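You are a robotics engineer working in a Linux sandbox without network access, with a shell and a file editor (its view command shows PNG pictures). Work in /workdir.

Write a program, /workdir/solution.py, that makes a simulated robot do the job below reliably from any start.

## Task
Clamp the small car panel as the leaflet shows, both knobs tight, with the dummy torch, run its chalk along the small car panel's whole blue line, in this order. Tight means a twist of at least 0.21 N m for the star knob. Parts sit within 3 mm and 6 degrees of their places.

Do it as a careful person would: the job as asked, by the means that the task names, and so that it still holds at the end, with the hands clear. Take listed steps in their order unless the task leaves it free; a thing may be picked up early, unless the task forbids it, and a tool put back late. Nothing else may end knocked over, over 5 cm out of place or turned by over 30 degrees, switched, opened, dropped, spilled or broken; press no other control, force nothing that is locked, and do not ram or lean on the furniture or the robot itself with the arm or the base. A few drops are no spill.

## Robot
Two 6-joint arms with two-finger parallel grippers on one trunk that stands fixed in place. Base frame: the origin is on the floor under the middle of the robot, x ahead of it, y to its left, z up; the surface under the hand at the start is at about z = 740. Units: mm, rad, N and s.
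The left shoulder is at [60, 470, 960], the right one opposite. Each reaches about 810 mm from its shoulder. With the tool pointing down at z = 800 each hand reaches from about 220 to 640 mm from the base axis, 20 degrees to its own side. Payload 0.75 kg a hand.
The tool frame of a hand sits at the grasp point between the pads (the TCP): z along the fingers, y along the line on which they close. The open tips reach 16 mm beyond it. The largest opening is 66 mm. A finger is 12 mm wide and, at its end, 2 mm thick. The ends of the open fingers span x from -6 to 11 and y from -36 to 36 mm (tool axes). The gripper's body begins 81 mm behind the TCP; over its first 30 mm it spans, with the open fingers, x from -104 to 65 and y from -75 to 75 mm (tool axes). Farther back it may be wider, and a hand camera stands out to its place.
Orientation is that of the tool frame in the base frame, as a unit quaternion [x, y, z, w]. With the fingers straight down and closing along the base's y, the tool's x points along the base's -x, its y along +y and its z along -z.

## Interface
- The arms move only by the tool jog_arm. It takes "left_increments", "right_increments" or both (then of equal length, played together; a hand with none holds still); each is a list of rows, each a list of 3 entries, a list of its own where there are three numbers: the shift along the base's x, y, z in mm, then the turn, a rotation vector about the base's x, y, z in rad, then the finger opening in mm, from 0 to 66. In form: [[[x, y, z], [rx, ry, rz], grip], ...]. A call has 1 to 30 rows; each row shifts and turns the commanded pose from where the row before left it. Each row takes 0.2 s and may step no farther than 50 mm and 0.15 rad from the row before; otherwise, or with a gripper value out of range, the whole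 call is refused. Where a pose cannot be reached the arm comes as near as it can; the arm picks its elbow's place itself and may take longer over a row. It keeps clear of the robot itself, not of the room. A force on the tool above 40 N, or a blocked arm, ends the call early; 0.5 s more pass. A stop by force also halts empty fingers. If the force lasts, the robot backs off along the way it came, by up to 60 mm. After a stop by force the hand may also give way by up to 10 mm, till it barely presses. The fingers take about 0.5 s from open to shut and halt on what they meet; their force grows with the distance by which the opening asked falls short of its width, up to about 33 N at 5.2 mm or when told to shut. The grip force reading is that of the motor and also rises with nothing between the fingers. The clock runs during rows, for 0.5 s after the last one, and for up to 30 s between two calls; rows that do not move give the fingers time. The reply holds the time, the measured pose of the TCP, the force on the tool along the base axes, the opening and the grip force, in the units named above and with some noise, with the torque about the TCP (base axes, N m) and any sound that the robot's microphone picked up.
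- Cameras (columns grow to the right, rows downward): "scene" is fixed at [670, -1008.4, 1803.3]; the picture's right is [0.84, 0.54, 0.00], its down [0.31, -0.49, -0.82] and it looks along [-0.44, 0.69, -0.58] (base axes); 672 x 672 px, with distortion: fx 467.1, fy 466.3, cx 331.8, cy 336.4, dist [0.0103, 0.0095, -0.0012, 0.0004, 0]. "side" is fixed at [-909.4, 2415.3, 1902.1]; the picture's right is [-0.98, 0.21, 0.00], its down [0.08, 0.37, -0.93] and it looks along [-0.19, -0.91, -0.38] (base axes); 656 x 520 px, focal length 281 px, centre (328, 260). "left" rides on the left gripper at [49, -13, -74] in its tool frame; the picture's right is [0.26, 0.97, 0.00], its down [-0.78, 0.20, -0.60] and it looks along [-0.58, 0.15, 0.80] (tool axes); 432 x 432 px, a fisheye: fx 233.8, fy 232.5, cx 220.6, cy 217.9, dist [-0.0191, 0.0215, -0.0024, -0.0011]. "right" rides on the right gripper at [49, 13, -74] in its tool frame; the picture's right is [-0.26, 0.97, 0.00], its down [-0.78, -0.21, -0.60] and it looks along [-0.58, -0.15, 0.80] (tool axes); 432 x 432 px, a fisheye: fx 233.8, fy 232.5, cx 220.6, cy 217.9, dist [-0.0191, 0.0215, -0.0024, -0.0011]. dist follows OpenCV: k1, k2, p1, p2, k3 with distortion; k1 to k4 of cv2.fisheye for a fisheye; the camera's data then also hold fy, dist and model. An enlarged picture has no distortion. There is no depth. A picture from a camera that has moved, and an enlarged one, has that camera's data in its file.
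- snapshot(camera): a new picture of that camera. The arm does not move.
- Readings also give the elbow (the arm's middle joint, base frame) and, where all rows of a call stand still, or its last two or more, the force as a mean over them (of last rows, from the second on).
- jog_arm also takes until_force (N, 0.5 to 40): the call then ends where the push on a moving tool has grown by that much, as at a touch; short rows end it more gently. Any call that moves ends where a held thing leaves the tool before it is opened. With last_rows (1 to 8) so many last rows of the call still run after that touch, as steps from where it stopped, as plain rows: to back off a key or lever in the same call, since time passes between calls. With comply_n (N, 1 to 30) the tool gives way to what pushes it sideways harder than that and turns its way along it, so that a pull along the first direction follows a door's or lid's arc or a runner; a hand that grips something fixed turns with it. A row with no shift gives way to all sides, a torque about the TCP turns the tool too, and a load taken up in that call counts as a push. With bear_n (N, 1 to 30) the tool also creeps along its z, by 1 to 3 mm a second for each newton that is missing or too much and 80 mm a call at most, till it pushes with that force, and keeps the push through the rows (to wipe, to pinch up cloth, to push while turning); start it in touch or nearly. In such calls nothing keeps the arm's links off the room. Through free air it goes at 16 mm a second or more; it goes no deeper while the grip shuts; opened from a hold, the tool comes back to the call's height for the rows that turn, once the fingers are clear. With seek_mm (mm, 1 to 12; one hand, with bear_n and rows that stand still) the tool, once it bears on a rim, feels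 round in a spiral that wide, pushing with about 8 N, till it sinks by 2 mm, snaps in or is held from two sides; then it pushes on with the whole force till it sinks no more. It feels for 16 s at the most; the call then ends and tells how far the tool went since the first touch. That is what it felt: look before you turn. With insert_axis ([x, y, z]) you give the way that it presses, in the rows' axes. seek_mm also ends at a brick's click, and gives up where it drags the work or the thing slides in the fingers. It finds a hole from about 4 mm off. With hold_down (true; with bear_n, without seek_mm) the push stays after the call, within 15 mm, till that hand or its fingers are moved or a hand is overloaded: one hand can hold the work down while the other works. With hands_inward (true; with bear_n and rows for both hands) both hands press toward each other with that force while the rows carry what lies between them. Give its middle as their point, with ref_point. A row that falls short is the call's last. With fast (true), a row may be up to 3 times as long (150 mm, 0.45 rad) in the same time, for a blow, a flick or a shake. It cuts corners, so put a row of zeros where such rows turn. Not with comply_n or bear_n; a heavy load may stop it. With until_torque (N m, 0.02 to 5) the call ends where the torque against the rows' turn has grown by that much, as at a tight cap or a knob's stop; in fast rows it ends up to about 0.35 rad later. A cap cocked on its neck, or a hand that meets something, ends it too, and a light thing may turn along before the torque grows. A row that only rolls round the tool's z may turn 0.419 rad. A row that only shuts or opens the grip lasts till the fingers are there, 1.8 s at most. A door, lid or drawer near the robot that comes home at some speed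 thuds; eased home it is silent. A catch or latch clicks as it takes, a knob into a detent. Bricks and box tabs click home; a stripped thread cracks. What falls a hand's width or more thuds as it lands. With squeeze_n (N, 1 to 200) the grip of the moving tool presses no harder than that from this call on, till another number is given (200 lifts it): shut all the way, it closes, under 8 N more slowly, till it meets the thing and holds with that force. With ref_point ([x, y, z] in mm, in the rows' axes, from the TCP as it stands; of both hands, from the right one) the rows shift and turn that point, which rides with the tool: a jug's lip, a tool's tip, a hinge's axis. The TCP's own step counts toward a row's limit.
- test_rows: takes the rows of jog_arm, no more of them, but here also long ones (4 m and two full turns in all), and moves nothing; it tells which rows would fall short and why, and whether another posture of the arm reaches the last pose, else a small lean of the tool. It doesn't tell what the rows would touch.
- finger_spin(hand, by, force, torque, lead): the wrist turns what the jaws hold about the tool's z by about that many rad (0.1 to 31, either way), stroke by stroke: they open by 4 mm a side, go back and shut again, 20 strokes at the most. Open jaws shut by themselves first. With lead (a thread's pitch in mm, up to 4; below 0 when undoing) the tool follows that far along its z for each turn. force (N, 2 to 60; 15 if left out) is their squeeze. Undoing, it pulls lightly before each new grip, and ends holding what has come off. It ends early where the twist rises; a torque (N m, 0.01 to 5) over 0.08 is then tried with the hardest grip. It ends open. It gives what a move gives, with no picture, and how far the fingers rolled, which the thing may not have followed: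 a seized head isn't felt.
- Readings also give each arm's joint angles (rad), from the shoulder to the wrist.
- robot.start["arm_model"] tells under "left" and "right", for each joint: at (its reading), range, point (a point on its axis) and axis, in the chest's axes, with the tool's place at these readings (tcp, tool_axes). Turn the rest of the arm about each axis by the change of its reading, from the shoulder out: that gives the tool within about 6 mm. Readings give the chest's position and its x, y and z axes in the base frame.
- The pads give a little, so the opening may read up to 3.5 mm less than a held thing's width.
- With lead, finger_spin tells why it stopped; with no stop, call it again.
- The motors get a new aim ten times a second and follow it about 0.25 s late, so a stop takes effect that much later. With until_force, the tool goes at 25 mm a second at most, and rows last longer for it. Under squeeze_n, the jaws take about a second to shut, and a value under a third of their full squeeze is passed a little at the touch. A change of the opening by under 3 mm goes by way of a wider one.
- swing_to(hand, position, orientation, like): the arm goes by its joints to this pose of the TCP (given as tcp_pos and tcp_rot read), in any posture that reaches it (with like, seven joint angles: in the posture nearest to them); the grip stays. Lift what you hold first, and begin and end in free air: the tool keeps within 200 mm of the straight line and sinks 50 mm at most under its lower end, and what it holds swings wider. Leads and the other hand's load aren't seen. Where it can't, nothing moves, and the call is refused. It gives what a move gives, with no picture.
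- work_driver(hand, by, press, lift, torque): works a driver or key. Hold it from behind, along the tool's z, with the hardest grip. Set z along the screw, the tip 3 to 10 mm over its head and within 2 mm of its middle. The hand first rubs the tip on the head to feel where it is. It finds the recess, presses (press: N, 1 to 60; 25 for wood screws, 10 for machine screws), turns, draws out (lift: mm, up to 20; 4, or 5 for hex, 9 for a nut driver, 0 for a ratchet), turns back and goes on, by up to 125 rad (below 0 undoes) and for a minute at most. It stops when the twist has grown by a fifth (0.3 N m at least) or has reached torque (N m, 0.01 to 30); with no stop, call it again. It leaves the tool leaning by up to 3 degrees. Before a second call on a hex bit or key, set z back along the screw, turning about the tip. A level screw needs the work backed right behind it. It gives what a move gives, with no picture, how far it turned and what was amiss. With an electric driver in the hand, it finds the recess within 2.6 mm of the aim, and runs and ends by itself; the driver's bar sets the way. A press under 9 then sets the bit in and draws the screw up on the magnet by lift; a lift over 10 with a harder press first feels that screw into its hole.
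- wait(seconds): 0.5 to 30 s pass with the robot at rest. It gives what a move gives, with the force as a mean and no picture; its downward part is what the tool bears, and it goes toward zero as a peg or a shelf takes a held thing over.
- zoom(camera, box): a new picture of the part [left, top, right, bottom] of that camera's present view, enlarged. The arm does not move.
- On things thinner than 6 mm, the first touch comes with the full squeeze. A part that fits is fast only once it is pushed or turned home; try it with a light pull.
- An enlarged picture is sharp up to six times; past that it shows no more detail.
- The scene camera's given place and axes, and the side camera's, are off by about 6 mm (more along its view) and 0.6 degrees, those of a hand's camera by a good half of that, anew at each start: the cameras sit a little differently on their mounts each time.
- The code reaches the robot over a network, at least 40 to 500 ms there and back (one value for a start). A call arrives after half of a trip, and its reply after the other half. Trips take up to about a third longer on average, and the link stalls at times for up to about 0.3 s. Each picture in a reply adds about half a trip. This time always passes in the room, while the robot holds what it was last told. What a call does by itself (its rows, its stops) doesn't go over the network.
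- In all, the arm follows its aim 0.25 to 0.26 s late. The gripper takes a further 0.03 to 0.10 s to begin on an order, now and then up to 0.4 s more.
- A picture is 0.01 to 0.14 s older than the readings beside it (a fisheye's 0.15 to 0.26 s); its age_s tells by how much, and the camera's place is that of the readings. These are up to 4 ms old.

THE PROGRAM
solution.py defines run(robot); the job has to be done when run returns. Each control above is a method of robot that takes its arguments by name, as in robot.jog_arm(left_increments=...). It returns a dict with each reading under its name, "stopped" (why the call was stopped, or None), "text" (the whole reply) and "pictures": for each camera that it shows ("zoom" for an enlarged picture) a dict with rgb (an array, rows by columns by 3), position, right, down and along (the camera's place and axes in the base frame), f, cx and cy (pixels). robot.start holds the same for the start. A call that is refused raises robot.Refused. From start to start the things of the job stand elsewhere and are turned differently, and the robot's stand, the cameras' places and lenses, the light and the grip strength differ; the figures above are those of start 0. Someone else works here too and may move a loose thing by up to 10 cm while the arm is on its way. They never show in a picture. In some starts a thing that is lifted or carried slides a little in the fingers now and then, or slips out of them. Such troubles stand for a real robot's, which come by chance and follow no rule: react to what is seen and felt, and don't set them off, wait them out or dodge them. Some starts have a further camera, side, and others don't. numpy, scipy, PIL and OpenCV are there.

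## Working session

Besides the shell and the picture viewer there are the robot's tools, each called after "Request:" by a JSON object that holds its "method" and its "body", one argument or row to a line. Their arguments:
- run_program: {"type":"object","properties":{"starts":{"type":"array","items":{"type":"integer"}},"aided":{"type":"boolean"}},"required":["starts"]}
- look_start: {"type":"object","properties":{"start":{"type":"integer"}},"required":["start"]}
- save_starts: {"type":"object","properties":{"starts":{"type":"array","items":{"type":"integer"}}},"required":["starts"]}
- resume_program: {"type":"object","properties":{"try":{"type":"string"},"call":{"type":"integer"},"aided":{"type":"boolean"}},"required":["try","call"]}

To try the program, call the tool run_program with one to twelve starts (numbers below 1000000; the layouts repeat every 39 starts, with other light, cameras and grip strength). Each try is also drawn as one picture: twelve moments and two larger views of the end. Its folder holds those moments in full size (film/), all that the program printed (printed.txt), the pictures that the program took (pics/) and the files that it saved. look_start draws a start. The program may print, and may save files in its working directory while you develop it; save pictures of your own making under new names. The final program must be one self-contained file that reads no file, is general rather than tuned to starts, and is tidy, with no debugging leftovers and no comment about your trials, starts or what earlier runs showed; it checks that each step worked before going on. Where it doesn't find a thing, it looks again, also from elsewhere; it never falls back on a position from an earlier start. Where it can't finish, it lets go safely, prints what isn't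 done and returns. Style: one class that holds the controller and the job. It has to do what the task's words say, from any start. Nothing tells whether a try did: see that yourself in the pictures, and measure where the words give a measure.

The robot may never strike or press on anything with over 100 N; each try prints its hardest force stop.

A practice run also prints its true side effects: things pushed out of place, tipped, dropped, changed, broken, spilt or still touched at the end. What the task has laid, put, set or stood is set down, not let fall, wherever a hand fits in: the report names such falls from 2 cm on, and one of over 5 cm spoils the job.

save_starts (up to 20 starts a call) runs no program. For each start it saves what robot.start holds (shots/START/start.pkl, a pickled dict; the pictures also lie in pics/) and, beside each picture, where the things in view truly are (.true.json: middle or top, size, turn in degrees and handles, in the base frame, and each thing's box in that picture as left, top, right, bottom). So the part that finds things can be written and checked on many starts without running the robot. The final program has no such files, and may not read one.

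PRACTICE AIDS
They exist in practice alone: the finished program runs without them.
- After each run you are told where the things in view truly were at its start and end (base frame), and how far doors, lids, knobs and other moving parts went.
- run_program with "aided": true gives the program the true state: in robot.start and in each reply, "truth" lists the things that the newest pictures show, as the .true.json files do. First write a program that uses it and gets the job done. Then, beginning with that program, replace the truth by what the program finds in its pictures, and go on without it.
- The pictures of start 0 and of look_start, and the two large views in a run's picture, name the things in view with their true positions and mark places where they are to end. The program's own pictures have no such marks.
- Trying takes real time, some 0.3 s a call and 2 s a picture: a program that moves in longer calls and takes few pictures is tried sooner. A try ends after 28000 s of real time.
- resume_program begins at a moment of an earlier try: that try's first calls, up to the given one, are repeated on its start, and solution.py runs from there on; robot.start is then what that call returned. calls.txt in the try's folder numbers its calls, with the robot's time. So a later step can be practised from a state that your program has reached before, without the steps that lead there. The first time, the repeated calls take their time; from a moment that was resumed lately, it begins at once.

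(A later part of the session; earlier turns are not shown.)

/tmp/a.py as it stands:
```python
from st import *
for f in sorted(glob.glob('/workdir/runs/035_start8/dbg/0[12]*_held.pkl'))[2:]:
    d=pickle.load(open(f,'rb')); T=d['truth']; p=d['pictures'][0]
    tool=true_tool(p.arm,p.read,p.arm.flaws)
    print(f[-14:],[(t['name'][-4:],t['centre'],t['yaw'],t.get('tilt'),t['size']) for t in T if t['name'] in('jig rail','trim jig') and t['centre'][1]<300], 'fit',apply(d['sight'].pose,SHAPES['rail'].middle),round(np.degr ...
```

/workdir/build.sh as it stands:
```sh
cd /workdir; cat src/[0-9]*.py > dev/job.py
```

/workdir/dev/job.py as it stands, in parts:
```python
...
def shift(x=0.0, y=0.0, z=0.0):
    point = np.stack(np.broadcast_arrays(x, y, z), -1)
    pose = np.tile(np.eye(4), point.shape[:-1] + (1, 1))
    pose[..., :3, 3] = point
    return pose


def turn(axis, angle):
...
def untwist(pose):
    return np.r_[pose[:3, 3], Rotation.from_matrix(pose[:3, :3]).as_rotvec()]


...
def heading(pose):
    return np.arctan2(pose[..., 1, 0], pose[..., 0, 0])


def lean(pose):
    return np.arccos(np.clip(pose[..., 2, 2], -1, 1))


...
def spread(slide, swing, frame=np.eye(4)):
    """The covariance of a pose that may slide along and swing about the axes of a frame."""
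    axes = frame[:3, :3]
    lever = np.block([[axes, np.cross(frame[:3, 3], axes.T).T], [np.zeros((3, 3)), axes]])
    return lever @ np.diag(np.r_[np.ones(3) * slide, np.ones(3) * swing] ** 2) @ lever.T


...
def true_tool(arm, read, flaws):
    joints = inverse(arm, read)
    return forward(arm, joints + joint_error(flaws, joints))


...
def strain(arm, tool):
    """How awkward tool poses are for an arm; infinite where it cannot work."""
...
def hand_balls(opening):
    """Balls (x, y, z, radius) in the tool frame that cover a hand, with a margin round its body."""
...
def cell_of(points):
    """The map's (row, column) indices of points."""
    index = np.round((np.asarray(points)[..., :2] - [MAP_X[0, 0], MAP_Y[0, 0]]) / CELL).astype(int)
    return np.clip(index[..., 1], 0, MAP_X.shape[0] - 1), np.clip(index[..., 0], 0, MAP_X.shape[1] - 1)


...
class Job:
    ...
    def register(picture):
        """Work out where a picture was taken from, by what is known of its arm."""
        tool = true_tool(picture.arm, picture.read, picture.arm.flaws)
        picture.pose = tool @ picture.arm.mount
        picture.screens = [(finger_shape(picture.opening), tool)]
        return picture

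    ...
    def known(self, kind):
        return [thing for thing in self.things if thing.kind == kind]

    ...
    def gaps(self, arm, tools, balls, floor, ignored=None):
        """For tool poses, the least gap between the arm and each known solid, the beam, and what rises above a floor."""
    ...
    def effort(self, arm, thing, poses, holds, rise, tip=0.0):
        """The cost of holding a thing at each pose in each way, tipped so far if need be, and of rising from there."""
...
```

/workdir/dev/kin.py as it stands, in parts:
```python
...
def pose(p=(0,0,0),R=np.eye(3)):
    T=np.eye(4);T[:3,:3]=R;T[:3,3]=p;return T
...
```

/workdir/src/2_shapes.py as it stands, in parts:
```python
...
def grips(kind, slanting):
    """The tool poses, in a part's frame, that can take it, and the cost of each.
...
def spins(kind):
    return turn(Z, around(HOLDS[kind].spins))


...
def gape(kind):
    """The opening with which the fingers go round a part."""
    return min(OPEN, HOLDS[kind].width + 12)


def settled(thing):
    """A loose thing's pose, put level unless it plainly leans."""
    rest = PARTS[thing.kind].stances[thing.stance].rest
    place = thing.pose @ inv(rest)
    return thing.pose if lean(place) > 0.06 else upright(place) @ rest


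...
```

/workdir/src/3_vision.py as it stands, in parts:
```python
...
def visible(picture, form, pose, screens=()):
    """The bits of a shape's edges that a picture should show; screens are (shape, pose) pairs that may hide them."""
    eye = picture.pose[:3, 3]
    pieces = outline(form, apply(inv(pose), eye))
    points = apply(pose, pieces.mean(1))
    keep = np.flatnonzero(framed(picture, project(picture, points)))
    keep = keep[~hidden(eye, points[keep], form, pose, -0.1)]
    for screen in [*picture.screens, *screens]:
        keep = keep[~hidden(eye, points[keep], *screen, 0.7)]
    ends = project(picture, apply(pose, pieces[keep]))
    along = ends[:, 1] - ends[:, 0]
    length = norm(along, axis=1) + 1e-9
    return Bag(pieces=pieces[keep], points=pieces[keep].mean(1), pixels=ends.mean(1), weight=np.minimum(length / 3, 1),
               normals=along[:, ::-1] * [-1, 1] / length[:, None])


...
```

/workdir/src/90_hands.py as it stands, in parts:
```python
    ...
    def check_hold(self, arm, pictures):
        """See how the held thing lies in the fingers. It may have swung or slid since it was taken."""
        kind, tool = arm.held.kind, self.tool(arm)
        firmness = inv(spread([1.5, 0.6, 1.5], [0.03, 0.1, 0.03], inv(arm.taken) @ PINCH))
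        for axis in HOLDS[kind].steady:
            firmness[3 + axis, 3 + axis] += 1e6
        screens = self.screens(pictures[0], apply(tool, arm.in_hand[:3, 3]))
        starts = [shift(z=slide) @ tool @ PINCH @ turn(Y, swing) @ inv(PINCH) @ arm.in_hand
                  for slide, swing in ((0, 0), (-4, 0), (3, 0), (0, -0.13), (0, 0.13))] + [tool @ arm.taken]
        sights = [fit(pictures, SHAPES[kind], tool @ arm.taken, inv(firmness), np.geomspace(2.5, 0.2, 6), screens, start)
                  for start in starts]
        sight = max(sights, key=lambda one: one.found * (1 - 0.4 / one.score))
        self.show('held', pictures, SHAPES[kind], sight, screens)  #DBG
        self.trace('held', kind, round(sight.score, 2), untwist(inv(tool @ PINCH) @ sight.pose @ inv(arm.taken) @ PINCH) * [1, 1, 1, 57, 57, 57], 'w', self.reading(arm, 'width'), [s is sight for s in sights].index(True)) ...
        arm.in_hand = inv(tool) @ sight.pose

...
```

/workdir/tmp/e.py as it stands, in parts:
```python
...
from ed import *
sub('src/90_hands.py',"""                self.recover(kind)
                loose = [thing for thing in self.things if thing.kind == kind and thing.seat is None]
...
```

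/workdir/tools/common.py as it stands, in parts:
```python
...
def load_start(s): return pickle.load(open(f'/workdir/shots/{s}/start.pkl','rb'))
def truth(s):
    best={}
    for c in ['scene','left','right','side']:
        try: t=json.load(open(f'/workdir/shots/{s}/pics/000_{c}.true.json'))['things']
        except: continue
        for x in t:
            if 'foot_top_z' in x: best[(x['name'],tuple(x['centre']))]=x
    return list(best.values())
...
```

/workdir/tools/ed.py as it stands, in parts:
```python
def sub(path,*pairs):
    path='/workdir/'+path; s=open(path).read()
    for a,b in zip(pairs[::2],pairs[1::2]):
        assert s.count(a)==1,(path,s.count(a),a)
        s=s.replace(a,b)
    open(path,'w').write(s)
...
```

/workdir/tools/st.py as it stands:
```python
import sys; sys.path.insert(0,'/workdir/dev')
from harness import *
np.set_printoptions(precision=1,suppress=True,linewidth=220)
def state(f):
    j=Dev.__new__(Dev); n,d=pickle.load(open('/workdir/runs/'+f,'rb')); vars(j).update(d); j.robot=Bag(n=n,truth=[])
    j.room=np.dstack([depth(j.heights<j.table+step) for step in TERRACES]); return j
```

View /workdir/tmp/a.png

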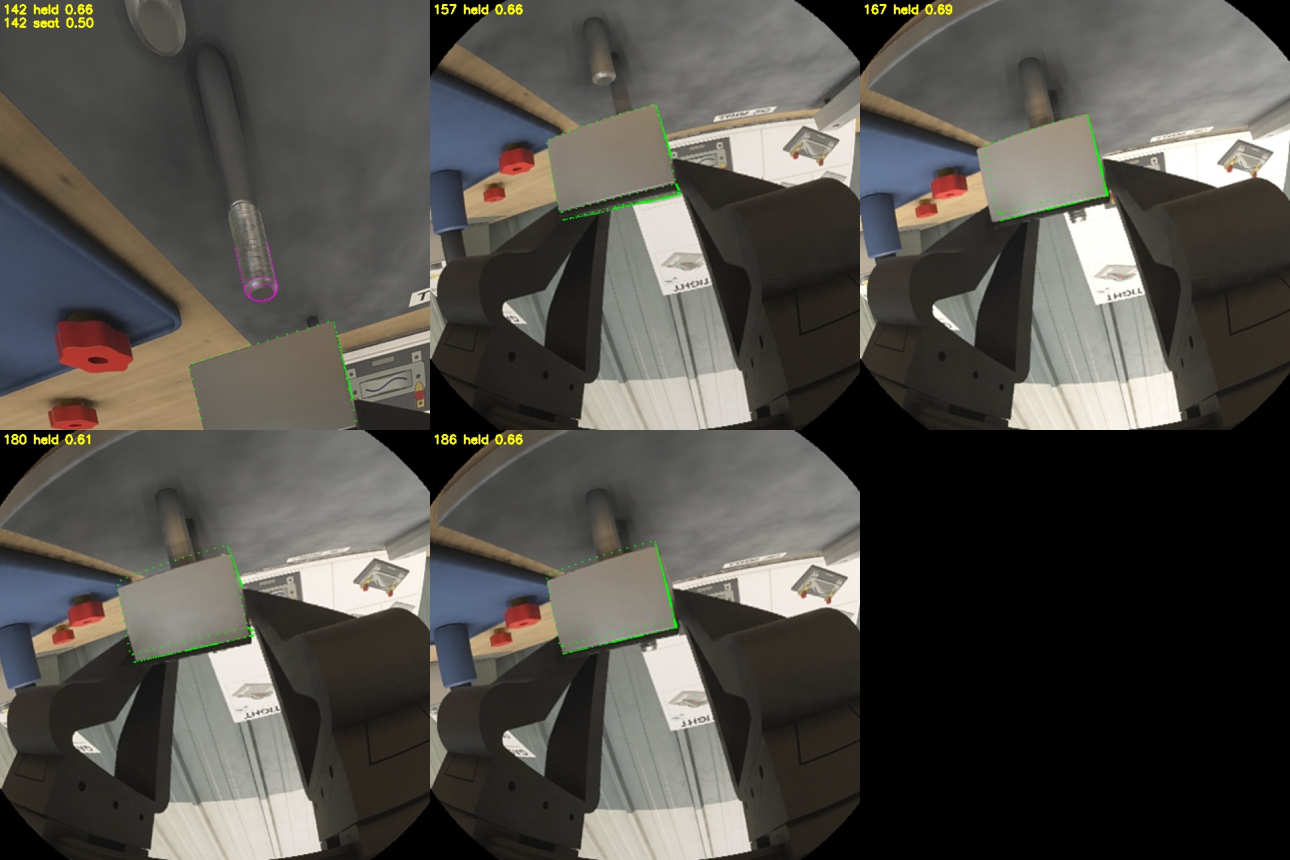

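```bash
cd /workdir/tools && cp /tmp/a.py x1.py && python3 x1.py | cut -c1-250
```

```text
/0138_held.pkl [(' jig', [620.0, 81.0, 777.0], 88.0, 0, [300.0, 210.0, 73.0]), ('rail', [623.0, 182.0, 773.0], 88.0, 4, [30.0, 178.0, 22.0]), ('rail', [429.0, 147.0, 766.0], -180.0, 0, [30.0, 178.0, 22.0])] fit [433.2 145.8 766.6] -179.5 88.5 tool [ 
/0141_held.pkl [(' jig', [620.0, 81.0, 777.0], 88.0, 0, [300.0, 210.0, 73.0]), ('rail', [623.0, 182.0, 773.0], 88.0, 4, [30.0, 178.0, 22.0]), ('rail', [645.0, -22.0, 839.0], 88.0, 2, [30.0, 178.0, 22.0])] fit [650.1 -24.2 839.4] 88.2 88.5 tool [ 0.4 
/0157_held.pkl [(' jig', [620.0, 81.0, 777.0], 88.0, 0, [300.0, 210.0, 73.0]), ('rail', [623.0, 182.0, 773.0], 88.0, 4, [30.0, 178.0, 22.0]), ('rail', [617.0, -22.0, 817.0], 89.0, 1, [30.0, 178.0, 22.0])] fit [622.2 -24.  816.5] 88.4 88.5 tool [-1.2 
/0167_held.pkl [(' jig', [620.0, 81.0, 777.0], 88.0, 0, [300.0, 210.0, 73.0]), ('rail', [624.0, 182.0, 766.0], 88.0, 0, [30.0, 178.0, 22.0]), ('rail', [618.0, -21.0, 791.0], 89.0, 5, [30.0, 178.0, 22.0])] fit [628.3 -25.6 791.9] 87.3 88.5 tool [-1.4 
/0180_held.pkl [(' jig', [620.0, 81.0, 777.0], 88.0, 0, [300.0, 210.0, 73.0]), ('rail', [624.0, 182.0, 766.0], 88.0, 0, [30.0, 178.0, 22.0]), ('rail', [618.0, -21.0, 791.0], 89.0, 5, [30.0, 178.0, 22.0])] fit [622.4 -22.3 802.4] 89.7 88.5 tool [-5.1 
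/0186_held.pkl [(' jig', [620.0, 81.0, 777.0], 88.0, 0, [300.0, 210.0, 73.0]), ('rail', [624.0, 182.0, 766.0], 88.0, 0, [30.0, 178.0, 22.0]), ('rail', [618.0, -22.0, 791.0], 88.0, 5, [30.0, 178.0, 22.0])] fit [623.6 -28.  794.2] 85.4 88.5 tool [-2.1 
/0191_held.pkl [(' jig', [620.0, 81.0, 777.0], 88.0, 0, [300.0, 210.0, 73.0]), ('rail', [624.0, 182.0, 766.0], 88.0, 0, [30.0, 178.0, 22.0]), ('rail', [617.0, -21.0, 793.0], 89.0, 4, [30.0, 178.0, 22.0])] fit [622.8 -22.3 796.6] 90.1 88.5 tool [-3.9 
/0197_held.pkl [(' jig', [620.0, 81.0, 777.0], 88.0, 0, [300.0, 210.0, 73.0]), ('rail', [624.0, 182.0, 766.0], 88.0, 0, [30.0, 178.0, 22.0]), ('rail', [618.0, -23.0, 792.0], 87.0, 4, [30.0, 178.0, 22.0])] fit [622.7 -23.6 798.7] 88.1 88.5 tool [-4.1 
/0202_held.pkl [(' jig', [620.0, 81.0, 777.0], 88.0, 0, [300.0, 210.0, 73.0]), ('rail', [624.0, 182.0, 766.0], 88.0, 0, [30.0, 178.0, 22.0]), ('rail', [617.0, -23.0, 793.0], 87.0, 4, [30.0, 178.0, 22.0])] fit [622.8 -24.4 797.3] 87.6 88.5 tool [-3.4 
/0207_held.pkl [(' jig', [620.0, 81.0, 777.0], 88.0, 0, [300.0, 210.0, 73.0]), ('rail', [624.0, 182.0, 766.0], 88.0, 0, [30.0, 178.0, 22.0]), ('rail', [617.0, -23.0, 792.0], 87.0, 4, [30.0, 178.0, 22.0])] fit [622.4 -23.6 800.1] 88.2 88.5 tool [-4.8 
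/0213_held.pkl [(' jig', [620.0, 81.0, 777.0], 88.0, 0, [300.0, 210.0, 73.0]), ('rail', [624.0, 182.0, 766.0], 88.0, 0, [30.0, 178.0, 22.0]), ('rail', [618.0, -22.0, 791.0], 87.0, 5, [30.0, 178.0, 22.0])] fit [623.5 -26.5 796.1] 86.3 88.5 tool [-3.1 
/0219_held.pkl [(' jig', [620.0, 81.0, 777.0], 88.0, 0, [300.0, 210.0, 73.0]), ('rail', [624.0, 182.0, 766.0], 88.0, 0, [30.0, 178.0, 22.0]), ('rail', [618.0, -21.0, 791.0], 89.0, 5, [30.0, 178.0, 22.0])] fit [623.4 -26.4 797.5] 86.9 88.5 tool [-3.8 
/0225_held.pkl [(' jig', [620.0, 81.0, 777.0], 88.0, 0, [300.0, 210.0, 73.0]), ('rail', [624.0, 182.0, 766.0], 88.0, 0, [30.0, 178.0, 22.0]), ('rail', [618.0, -21.0, 792.0], 89.0, 4, [30.0, 178.0, 22.0])] fit [622.9 -22.2 796. ] 90.1 88.5 tool [-3.2 
```

```bash
cd /workdir && for d in runs/02[5-9]* runs/03*; do [ -f $d/log.txt ] && awk -v d=${d#runs/} '/DROP/{drop=1} /== plan/{drop=0} /gripped/{g=$2; ph="rise"} / held /{if(ph=="rise")ph="travel"} / guide /{ph="guide"} /inserted/{ph="ins"} / draw /{ph="draw"} /TROUBLE/{t=$2; row=$7} /left the fingers/{if(!drop)print d,$2,ph,"row",row,"dt",t-g}' $d/log.txt; done; grep -hE "DROP|FOUND|FAILED|RECOVERED" runs/035_start{0,7,2,3}/log.txt | awk '{printf "%s ", $1":"$3" "$4; if($3=="DROP") printf "%s ", $5" "$6$7" "$8" "$9; if($3=="FAILED"||$3=="RECOVERED") print ""}' | grep FAILED | cut -c1-150
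```

```text
029_start15 panel travel row  dt -358
029_start15 collar travel row  dt -586
031_start13 rail travel row  dt -224
031_start17 strap rise row  dt -1144
031_start17 collar travel row  dt -1370
031_start4 knob travel row  dt -861
035_start0 collar travel row 10 dt 5
035_start2 strap travel row 9 dt 5
035_start5 panel travel row 18 dt 7
035_start5 collar travel row 18 dt -330
035_start8 rail guide row 1 dt 19
035_start8 rail ins row 4 dt 108
369:DROP pin 0.83 [502.1-25.5 912.6]  try::again(); j.trace('RECOVERED',kind); 377:FAILED pin 
396:DROP strap 0.9 [531.387.1 877.3]  try::again(); j.trace('RECOVERED',kind); 409:FAILED strap 
484:DROP torch 0.89 [507.1-32.4 916.9]  488:FOUND torch try::again(); j.trace('RECOVERED',kind); 499:FAILED torch 
515:DROP rail 0.98 [506.4104.2 857.9]  try::again(); j.trace('RECOVERED',kind); 528:FAILED rail 
602:DROP panel 0.75 [523.484.3 876.1]  try::again(); j.trace('RECOVERED',kind); 610:FAILED panel 
61:FAILED knob 
129:DROP collar 0.97 [554.6138.6 878.4]  try::again(); j.trace('RECOVERED',kind); 145:FAILED collar 
202:DROP pin 0.94 [486.5145.5 898.3]  try::again(); j.trace('RECOVERED',kind); 218:FAILED pin 
431:DROP torch 0.75 [524.3-41.4 909.6]  try::again(); j.trace('RECOVERED',kind); 439:FAILED torch 
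458:DROP rail 0.96 [512.154.6 856.1]  try::again(); j.trace('RECOVERED',kind); 471:FAILED rail 
488:DROP rail 0.74 [491.4148.2 888.2]  try::again(); j.trace('RECOVERED',kind); 496:FAILED rail 
516:DROP panel 0.87 [516.883.9 878. ] try::again(); j.trace('RECOVERED',kind); 530:FAILED panel 
484:DROP knob 0.34 [514.4 -170. 855.5] try::again(); j.trace('RECOVERED',kind); 492:FAILED knob 
try::again(); j.trace('RECOVERED',kind); 669:FAILED strap 
749:DROP collar 0.76 [542.269.8 881.1]  try::again(); j.trace('RECOVERED',kind); 757:FAILED collar 
828:DROP torch 0.91 [519.41.9 913.6]  try::again(); j.trace('RECOVERED',kind); 836:FAILED torch 
368:DROP knob 0.77 [521.2120.6 848.5]  try::again(); j.trace('RECOVERED',kind); 384:FAILED knob 
575:DROP strap 0.9 [541.2-72.9 871.7]  try::again(); j.trace('RECOVERED',kind); 588:FAILED strap 
668:DROP knob 0.77 [540.9 -101.2 888.8] 682:FOUND knob try::again(); j.trace('RECOVERED',kind); 682:FAILED knob 
702:DROP collar 0.86 [535.9111.9 875.6]  try::again(); j.trace('RECOVERED',kind); 718:FAILED collar 
```

```bash
cd /workdir/tools && cat > x1.py <<'E'
from st import *
def load(f):
    d=pickle.load(open(f,'rb'))
    for p in d['pictures']: p.image=cv2.GaussianBlur(np.float32(p.rgb),(0,0),0.8); Job.register(p)
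    return d
if __name__=='__main__':
  for f in sorted(glob.glob('/workdir/runs/035_start8/dbg/0[12]*_held.pkl'))[2:9]:
    d=load(f); P=d['pictures']; p=P[0]; arm=p.arm
    tool=true_tool(p.arm,p.read,p.arm.flaws)
    firmness = inv(spread([1.5, 0.6, 1.5], [0.03, 0.1, 0.03], inv(arm.taken) @ PINCH)); firmness[4,4]+=1e6
    o=[]
    for sw in np.arange(-.05,.3,.04):
        s=fit(P,SHAPES['rail'],tool@arm.taken,inv(firmness),np.geomspace(2.5,.2,6),[],tool@PINCH@turn(Y,sw)@inv(PINCH)@arm.taken)
        u=untwist(inv(tool @ PINCH) @ s.pose @ inv(arm.taken) @ PINCH)
        o.append('%.1f°z%.0f:%.2f/%d'%(u[4]*57,u[2],s.score,s.found))
    print(f[-14:-9],*o)
E
python3 x1.py
```

```text
/0138 0.1°z-0:0.63/117 0.1°z-0:0.63/115 0.1°z-0:0.64/116 2.7°z1:0.57/100 4.4°z-2:0.58/80 4.4°z-2:0.58/80 4.1°z-1:0.59/91 6.8°z-2:0.32/27 10.1°z-2:0.28/24
/0141 1.3°z-0:0.66/154 1.3°z-0:0.66/155 1.3°z-0:0.66/155 1.3°z-0:0.66/154 3.0°z-0:0.67/147 3.1°z-0:0.66/141 3.3°z-1:0.63/134 4.1°z-1:0.56/104 5.6°z-3:0.31/38
/0157 2.8°z3:0.49/85 3.0°z-0:0.66/104 3.0°z-0:0.66/104 3.0°z-0:0.66/104 3.1°z-1:0.67/104 3.1°z-1:0.67/104 3.1°z-1:0.66/104 4.1°z-1:0.41/36 7.9°z-3:0.16/11
/0167 0.6°z-1:0.43/81 0.6°z-1:0.44/81 3.7°z-1:0.76/89 3.8°z-1:0.74/80 5.6°z-0:0.73/73 5.6°z-0:0.73/73 4.0°z-1:0.74/78 5.1°z-1:0.73/64 5.1°z-1:0.73/65
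/0180 -0.7°z-2:0.29/55 1.0°z-3:0.62/86 1.0°z-3:0.61/82 8.6°z-0:0.70/62 8.6°z-0:0.70/61 8.6°z-0:0.70/62 8.6°z-0:0.70/61 8.6°z-0:0.70/62 8.6°z-0:0.70/61
/0186 0.1°z-1:0.38/68 3.3°z0:0.66/94 6.7°z0:0.69/61 6.7°z0:0.69/61 6.7°z0:0.68/61 6.7°z0:0.69/61 6.7°z0:0.69/61 6.7°z0:0.69/61 6.7°z0:0.69/61
/0191 0.1°z-1:0.37/66 3.3°z-0:0.62/85 6.7°z0:0.70/62 6.7°z0:0.70/62 6.7°z0:0.70/62 6.7°z0:0.70/62 6.6°z0:0.70/62 6.7°z0:0.70/62 6.7°z0:0.70/62
```

```bash
cd /workdir && cat tools/ed.py && cp -r src /workdir/src_035 && cd tools && (time python3 sv.py 035_start7 035_start18) 2>&1 | cut -c1-300 | grep -v '^$\|user\|sys' ; python3 - <<'E'
from ed import *
sub('src/3_vision.py',"""    return Bag(pieces=pieces[keep], points=pieces[keep].mean(1), pixels=ends.mean(1), weight=np.minimum(length / 3, 1),
               normals=along[:, ::-1] * [-1, 1] / length[:, None])""","""    weight, cells = np.minimum(length / 3, 1), np.unique(ends.mean(1) // 3 @ [1, 1e4], return_inverse=True)[1]
    return Bag(pieces=pieces[keep], points=pieces[keep].mean(1), pixels=ends.mean(1),
               weight=weight / np.maximum(np.bincount(cells, weight)[cells] / 1.5, 1),  # crowded edges show as one
               normals=along[:, ::-1] * [-1, 1] / length[:, None])""")
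E
cd .. && sh build.sh && cd tools && python3 x1.py && python3 sv.py 035_start7 035_start18 | cut -c1-300
```

```text
def sub(path,*pairs):
    path='/workdir/'+path; s=open(path).read()
    for a,b in zip(pairs[::2],pairs[1::2]):
        assert s.count(a)==1,(path,s.count(a),a)
        s=s.replace(a,b)
    open(path,'w').write(s)
def cut(path,a,b,new):
    path='/workdir/'+path
    s=open(path).read(); i=s.index(a); k=s.index(b,i) if b else len(s); open(path,'w').write(s[:i]+new+s[k:])
035_start7 t26 panel0 6(0.82) torch0 4(0.69) rail0 6(0.72) rail0 5(0.64) strap0 5(0.84) strap0 6(0.77) knob0 6(0.83) knob0 225(0.79) pin0 6(0.80) pin0 451(0.76) collar0 5(0.82) collar0 5(0.80) truth 10
035_start18 t23 panel0 3(0.87) torch0 3(0.73) rail0 4(0.79) rail0 4(0.68) strap0 5(0.83) strap0 4(0.79) knob0 4(0.83) knob0 4(0.79) pin0 5(0.78) pin0 3(0.76) collar0 4(0.85) collar0 4(0.81) truth 12
real	0m49.384s
/0138 0.1°z-0:0.63/109 0.2°z-0:0.64/108 0.2°z-0:0.64/109 2.7°z1:0.57/89 4.3°z-2:0.57/66 4.3°z-2:0.57/68 4.1°z-1:0.50/59 8.0°z-2:0.29/24 10.0°z-2:0.26/22
/0141 1.3°z-0:0.67/145 1.3°z-0:0.67/145 1.3°z-0:0.67/144 1.3°z-0:0.67/145 2.8°z-0:0.67/134 1.3°z-0:0.67/144 3.1°z-0:0.65/124 5.4°z-1:0.45/61 5.9°z-3:0.32/38
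/0157 2.9°z3:0.49/74 3.0°z-0:0.67/89 3.0°z-0:0.67/90 3.0°z-0:0.67/89 3.0°z-0:0.66/88 3.0°z-0:0.66/88 3.0°z-0:0.67/90 5.2°z-2:0.28/23 7.4°z-3:0.15/10
/0167 0.6°z-1:0.44/75 0.6°z-1:0.42/71 6.0°z-0:0.74/69 3.7°z-1:0.78/99 3.7°z-1:0.79/99 5.4°z-0:0.74/70 4.5°z-1:0.73/72 4.4°z-1:0.74/66 5.1°z-1:0.73/63
/0180 -0.7°z-2:0.27/47 1.0°z-3:0.58/69 1.0°z-3:0.56/65 8.7°z-0:0.70/60 8.7°z-0:0.70/60 8.7°z-0:0.70/60 8.7°z-0:0.70/61 8.7°z-0:0.70/61 8.7°z-0:0.70/61
/0186 0.1°z-1:0.37/59 3.3°z0:0.61/75 6.7°z0:0.68/60 6.7°z0:0.69/60 6.7°z0:0.69/60 6.7°z0:0.68/60 6.7°z0:0.68/60 6.7°z0:0.68/60 6.7°z0:0.69/60
/0191 0.1°z-1:0.36/58 3.3°z-0:0.58/68 6.7°z0:0.70/61 6.7°z0:0.70/61 6.7°z0:0.70/61 6.7°z0:0.70/61 6.7°z0:0.70/61 6.7°z0:0.70/61 6.6°z0:0.70/61
035_start7 t27 panel0 6(0.82) torch0 4(0.68) rail0 6(0.72) rail0 5(0.64) strap0 5(0.85) strap0 6(0.77) knob0 6(0.84) knob0 225(0.80) pin0 6(0.81) pin0 451(0.77) collar0 5(0.80) collar0 5(0.78) truth 10
035_start18 t26 panel0 3(0.87) torch0 3(0.72) rail0 4(0.78) rail0 4(0.68) strap0 5(0.83) strap0 4(0.79) knob0 6(0.83) knob0 4(0.79) pin0 4(0.79) pin0 3(0.76) collar0 4(0.84) collar0 4(0.80) truth 12
```

```bash
cd /workdir/tools && python3 - <<'E'
from ed import *
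sub('src/90_hands.py',"one.found * (1 - 0.4 / one.score)","one.found * one.score ** 3")
E
cd .. && sh build.sh && cd tools && cat > x2.py <<'E'
from st import *
j=state('035_start7/mark_parts.pkl')
print(j.jig[:3,3],np.degrees(heading(j.jig)),[(t.kind,t.pose[:3,3].round()) for t in j.things])
k=[t for t in j.known('knob') if t.pose[0,3]>640][0]
ways,extra=grips('knob',False); W=(spins('knob')[:,None,None]@ways).reshape(-1,4,4)
for arm in j.arms:
    c=j.effort(arm,k,settled(k),W,30); print(arm.name,c.min())
    tools=settled(k)@W; s=strain(arm,tools)+strain(arm,shift(z=30)@tools); ok=np.isfinite(s)&(tools[:,2,2]<-.42); print(ok.sum())
    if ok.any():
        g=j.gaps(arm,tools[ok],hand_balls(gape('knob')),np.full(ok.sum(),740.),k); b=g.min(0).argmax(); print(g[:,b],s[ok][b],np.degrees(lean(tools[ok][b])))
r,c=cell_of(k.pose[:2,3]); print((j.heights[r-24:r+25:4,c-24:c+41:4]-740).astype(int)); print(j.ground[r,c])
E
python3 x2.py; sed -n 14,26p ../runs/035_start7/log.txt | cut -c1-150
```

```text
[509.9  42.6 739.6] -89.94942448556667 [('panel', array([590., 364., 745.])), ('torch', array([ 557., -277.,  745.])), ('holder', array([ 557., -277.,  745.])), ('rail', array([443., 435., 744.])), ('rail', array([442., 358., 744.])), ('strap', array([ 314., -201.,  739.])), ('strap', array([ 406., -282.,  743.])), ('knob', array([671., -68., 739.])), ('knob', array([ 654., -291.,  740.])), ('pin', array([307., 185., 740.])), ('pin', array([562., 556., 740.])), ('collar', array([329., -48., 738.])), ('collar', array([ 348., -386.,  739.]))]
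left inf
0
right inf
10
[ -8.  278.6  15.7  48.  412.1 339.4 154.7 111.7  89.2 326.2 585.6 204.3 214.1 225.   -5.9] 3.4266391207730296 130.50000000000003
[[ 0  0  0  0  0  0  0  0  0  0  0  0  0  0  0  0  0]
 [ 0  0  0  0  0  0  0  0  0  0  0  0  0  0  0  0  0]
 [ 0  0  0  0  0  0  0  0  0  0  0  0  0  0  0  0  0]
 [ 0  0  0  0  0  0  0  0  0  0  0  0  0  0  0  0  0]
 [ 0  0  0  0  0  0  0  0  0  0  0  0  0  0  0  0  0]
 [ 0  0  0  0  0  0  0  0  0  0  1  0  0  0  0  0  0]
 [ 0  0  0  0  0  0  0  0  0  0  0  0  0  0  0  0  0]
 [ 0  0  0  0  0  0  0  0  0  0  0  0  0  0  0  0  0]
 [ 0  0  0  0  0  0  0  0  0  0  0  0  0  0  0  0  8]
 [ 0  0  0  0  0  0  0  0  0  0  0  0  0  0  0  0 12]
 [ 0  0  0  0  0  0  0  0  0  0  0  0  0  0  0  0 12]
 [ 0  0  0  0  0  0  0  0  0  0  0  0  0  0  0  0 20]
 [ 0  0  0  0  0  0  0  0  0  0  0  0  0  0  0  0 32]]
740.0
60 103 search collar ([329.0, -48.0], 0, 0.82) ([348.0, -386.0], 0, 0.8) ([553.0, -547.0], 0, 0.44) ([553.0, -647.0], 0, 0.43) ([686.0, -537.0], 0, 0.
61 134 MARK parts real 269 cpu 48
Traceback (most recent call last):
  File "solution.py", line 58, in run
    try: trial(j,thing,(.75,1) if n==0 else (.1,.9))
         ~~~~~^^^^^^^^^^^^^^^^^^^^^^^^^^^^^^^^^^^^^^
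  File "solution.py", line 27, in trial
    plan=j.choose([thing],targets(j,kind)); j.pick(plan); j.armed=span
  File "/workdir/dev/job.py", line 1582, in choose
    raise RuntimeError(f'no hand can bring the {plan.thing.kind} to its place')
RuntimeError: no hand can bring the knob to its place
61 134 FAILED knob no hand can bring the knob to its place
61 134 == plan knob right 0.3 tilt 36 [-0.0, -0.0, -0.0] [ 654.1 -290.9  739.5] 0 [557.2 -59.3 804.1] True
```

```bash
cd /workdir/tools && cat > x3.py <<'E'
from off import *
for s in range(20):
    T=truth(s); print(s,*[(t['name'][-5:],t['centre'][:2],t['yaw']) for t in T if t['name'] in('trim jig','small car panel')])
print(load_start(0)['arm_model']['left']['range'])
E
python3 x3.py; grep -n -A32 "== plan panel" ../runs/035_start5/log.txt | grep -v "lower\|locate" | cut -c1-150 | head -50
```

```text
0 ('m jig', [505.0, -5.0], -94.0) ('panel', [556.0, 322.0], -90.0)
1 ('m jig', [496.0, 101.0], -87.0) ('panel', [585.0, 415.0], -90.0)
2 ('m jig', [532.0, 37.0], -93.0) ('panel', [585.0, 349.0], -92.0)
3 ('m jig', [520.0, 28.0], -89.0) ('panel', [583.0, 374.0], -91.0)
4 ('m jig', [511.0, 52.0], -91.0) ('panel', [596.0, 372.0], -89.0)
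5 ('m jig', [536.0, -62.0], -88.0) ('panel', [573.0, 297.0], -88.0)
6 ('m jig', [455.0, 95.0], -90.0) ('panel', [516.0, 452.0], -86.0)
7 ('m jig', [505.0, 45.0], -90.0) ('panel', [585.0, 365.0], -90.0)
8 ('m jig', [620.0, 81.0], 88.0) ('panel', [641.0, 427.0], -87.0)
9 ('m jig', [529.0, 46.0], -96.0) ('panel', [594.0, 393.0], -90.0)
10 ('m jig', [440.0, 45.0], -88.0) ('panel', [583.0, 368.0], -93.0)
11 ('m jig', [520.0, 89.0], 89.0) ('panel', [535.0, 404.0], -94.0)
12 ('m jig', [522.0, 38.0], -88.0) ('panel', [581.0, 388.0], -85.0)
13 ('m jig', [548.0, 51.0], -92.0) ('panel', [592.0, 382.0], -91.0)
14 ('m jig', [537.0, 34.0], -86.0) ('panel', [552.0, 398.0], -89.0)
15 ('m jig', [526.0, -58.0], -95.0) ('panel', [586.0, 286.0], -90.0)
16 ('m jig', [512.0, 1.0], -89.0) ('panel', [573.0, 325.0], -90.0)
17 ('m jig', [511.0, 89.0], -1.0) ('panel', [569.0, 422.0], -96.0)
18 ('m jig', [524.0, -9.0], 19.0) ('panel', [584.0, 315.0], -85.0)
19 ('m jig', [495.0, 34.0], -88.0) ('panel', [593.0, 357.0], -91.0)
[[-3.05433, 3.05433], [-1.81514, 1.22173], [0.0, 0.0], [0.03491, 3.10669], [-3.05433, 3.05433], [-1.8326, 2.19911], [-3.05433, 3.05433]]
403:467 726 == plan panel left 3.1 tilt 50 [-0.0, -0.0, 0.0] [577.  298.5 744.8] 0 [525.4 -62.  775. ] True
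404-467 726 route 4.3 9 [518.  43. 943.] [576. 327. 945.] [576. 327. 848.]
406-472 735   hover [-2.8 -1.6  0.1] [0. 0. 0.] [-0.4  0.3  0.1]
407-473 737   hover [ 1.2  0.1 -0.2] [-2.5 -1.5  0.1] [-0.4  0.3  0.2]
420-486 751 gripped 51.9 [-0.2 -0.3  0.2]
421-488 753 held panel 0.81 [-0.2  0.1  0.7  0.1  4.8 -0.6] w 51.9 0
422-488 753 route 3.1 6 [575. 329. 895.] [524. -31. 895.] [524. -31. 846.]
423-   [489] STOP jog_arm stopped in row 18 (left hand): the arm was blocked; the commanded pose is now the measured one
424-489 758 TROUBLE stopped in row 18 (left hand): the arm was blocked; the commanded pose is now the measured one
425-the panel left the fingers; trying again
426-489 758 route 0.6 1 [617. 144. 885.] [ 290.  470. 1042.] [ 290.  470. 1030.]
427-491 764 route 0.6 1 [ 292.  472. 1030.] [578. 160. 942.] [578. 160. 930.]
428-493 768 search panel
429-493 768 route 0.6 1 [573. 160. 924.] [600. 218. 942.] [600. 218. 930.]
430-495 774 search panel ([605.0, 177.0], 0, 0.91)
431:495 774 == plan panel left 3.2 tilt 50 [-0.0, -0.0, 0.0] [605.1 176.8 763. ] 0 [525.4 -62.  775. ] True
432-495 774 route 0.6 1 [601. 220. 934.] [602. 209. 881.] [602. 209. 869.]
434-500 784   hover [-0.2  0.3 -1.1] [0. 0. 0.] [-0.5  0.5  0.2]
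448-514 799 gripped 51.8 [ 0.8 -0.4 -0.5]
449-516 801 held panel 0.83 [-0.3 -0.   0.7  0.2  4.  -0.1] w 51.8 2
450-516 801 route 3.1 6 [599. 210. 895.] [524. -33. 895.] [524. -33. 847.]
451-518 806 held panel 0.71 [ 1.2  0.3  3.5 -3.3  8.6 -0.5] w 51.8 1
452-518 806 guide 0.69 4 [-2.7 -1.4 -0.3] jig 0.84 [ 0.  -0.2 -0.7]
453-520 810   hover [ 0.5 -0.6  3.7] [0. 0. 0.] [-0.7  0.4  0.2]
463-529 819 held panel 0.78 [ 1.3  0.3  3.8 -2.8  8.4 -0.5] w 51.7 0
```

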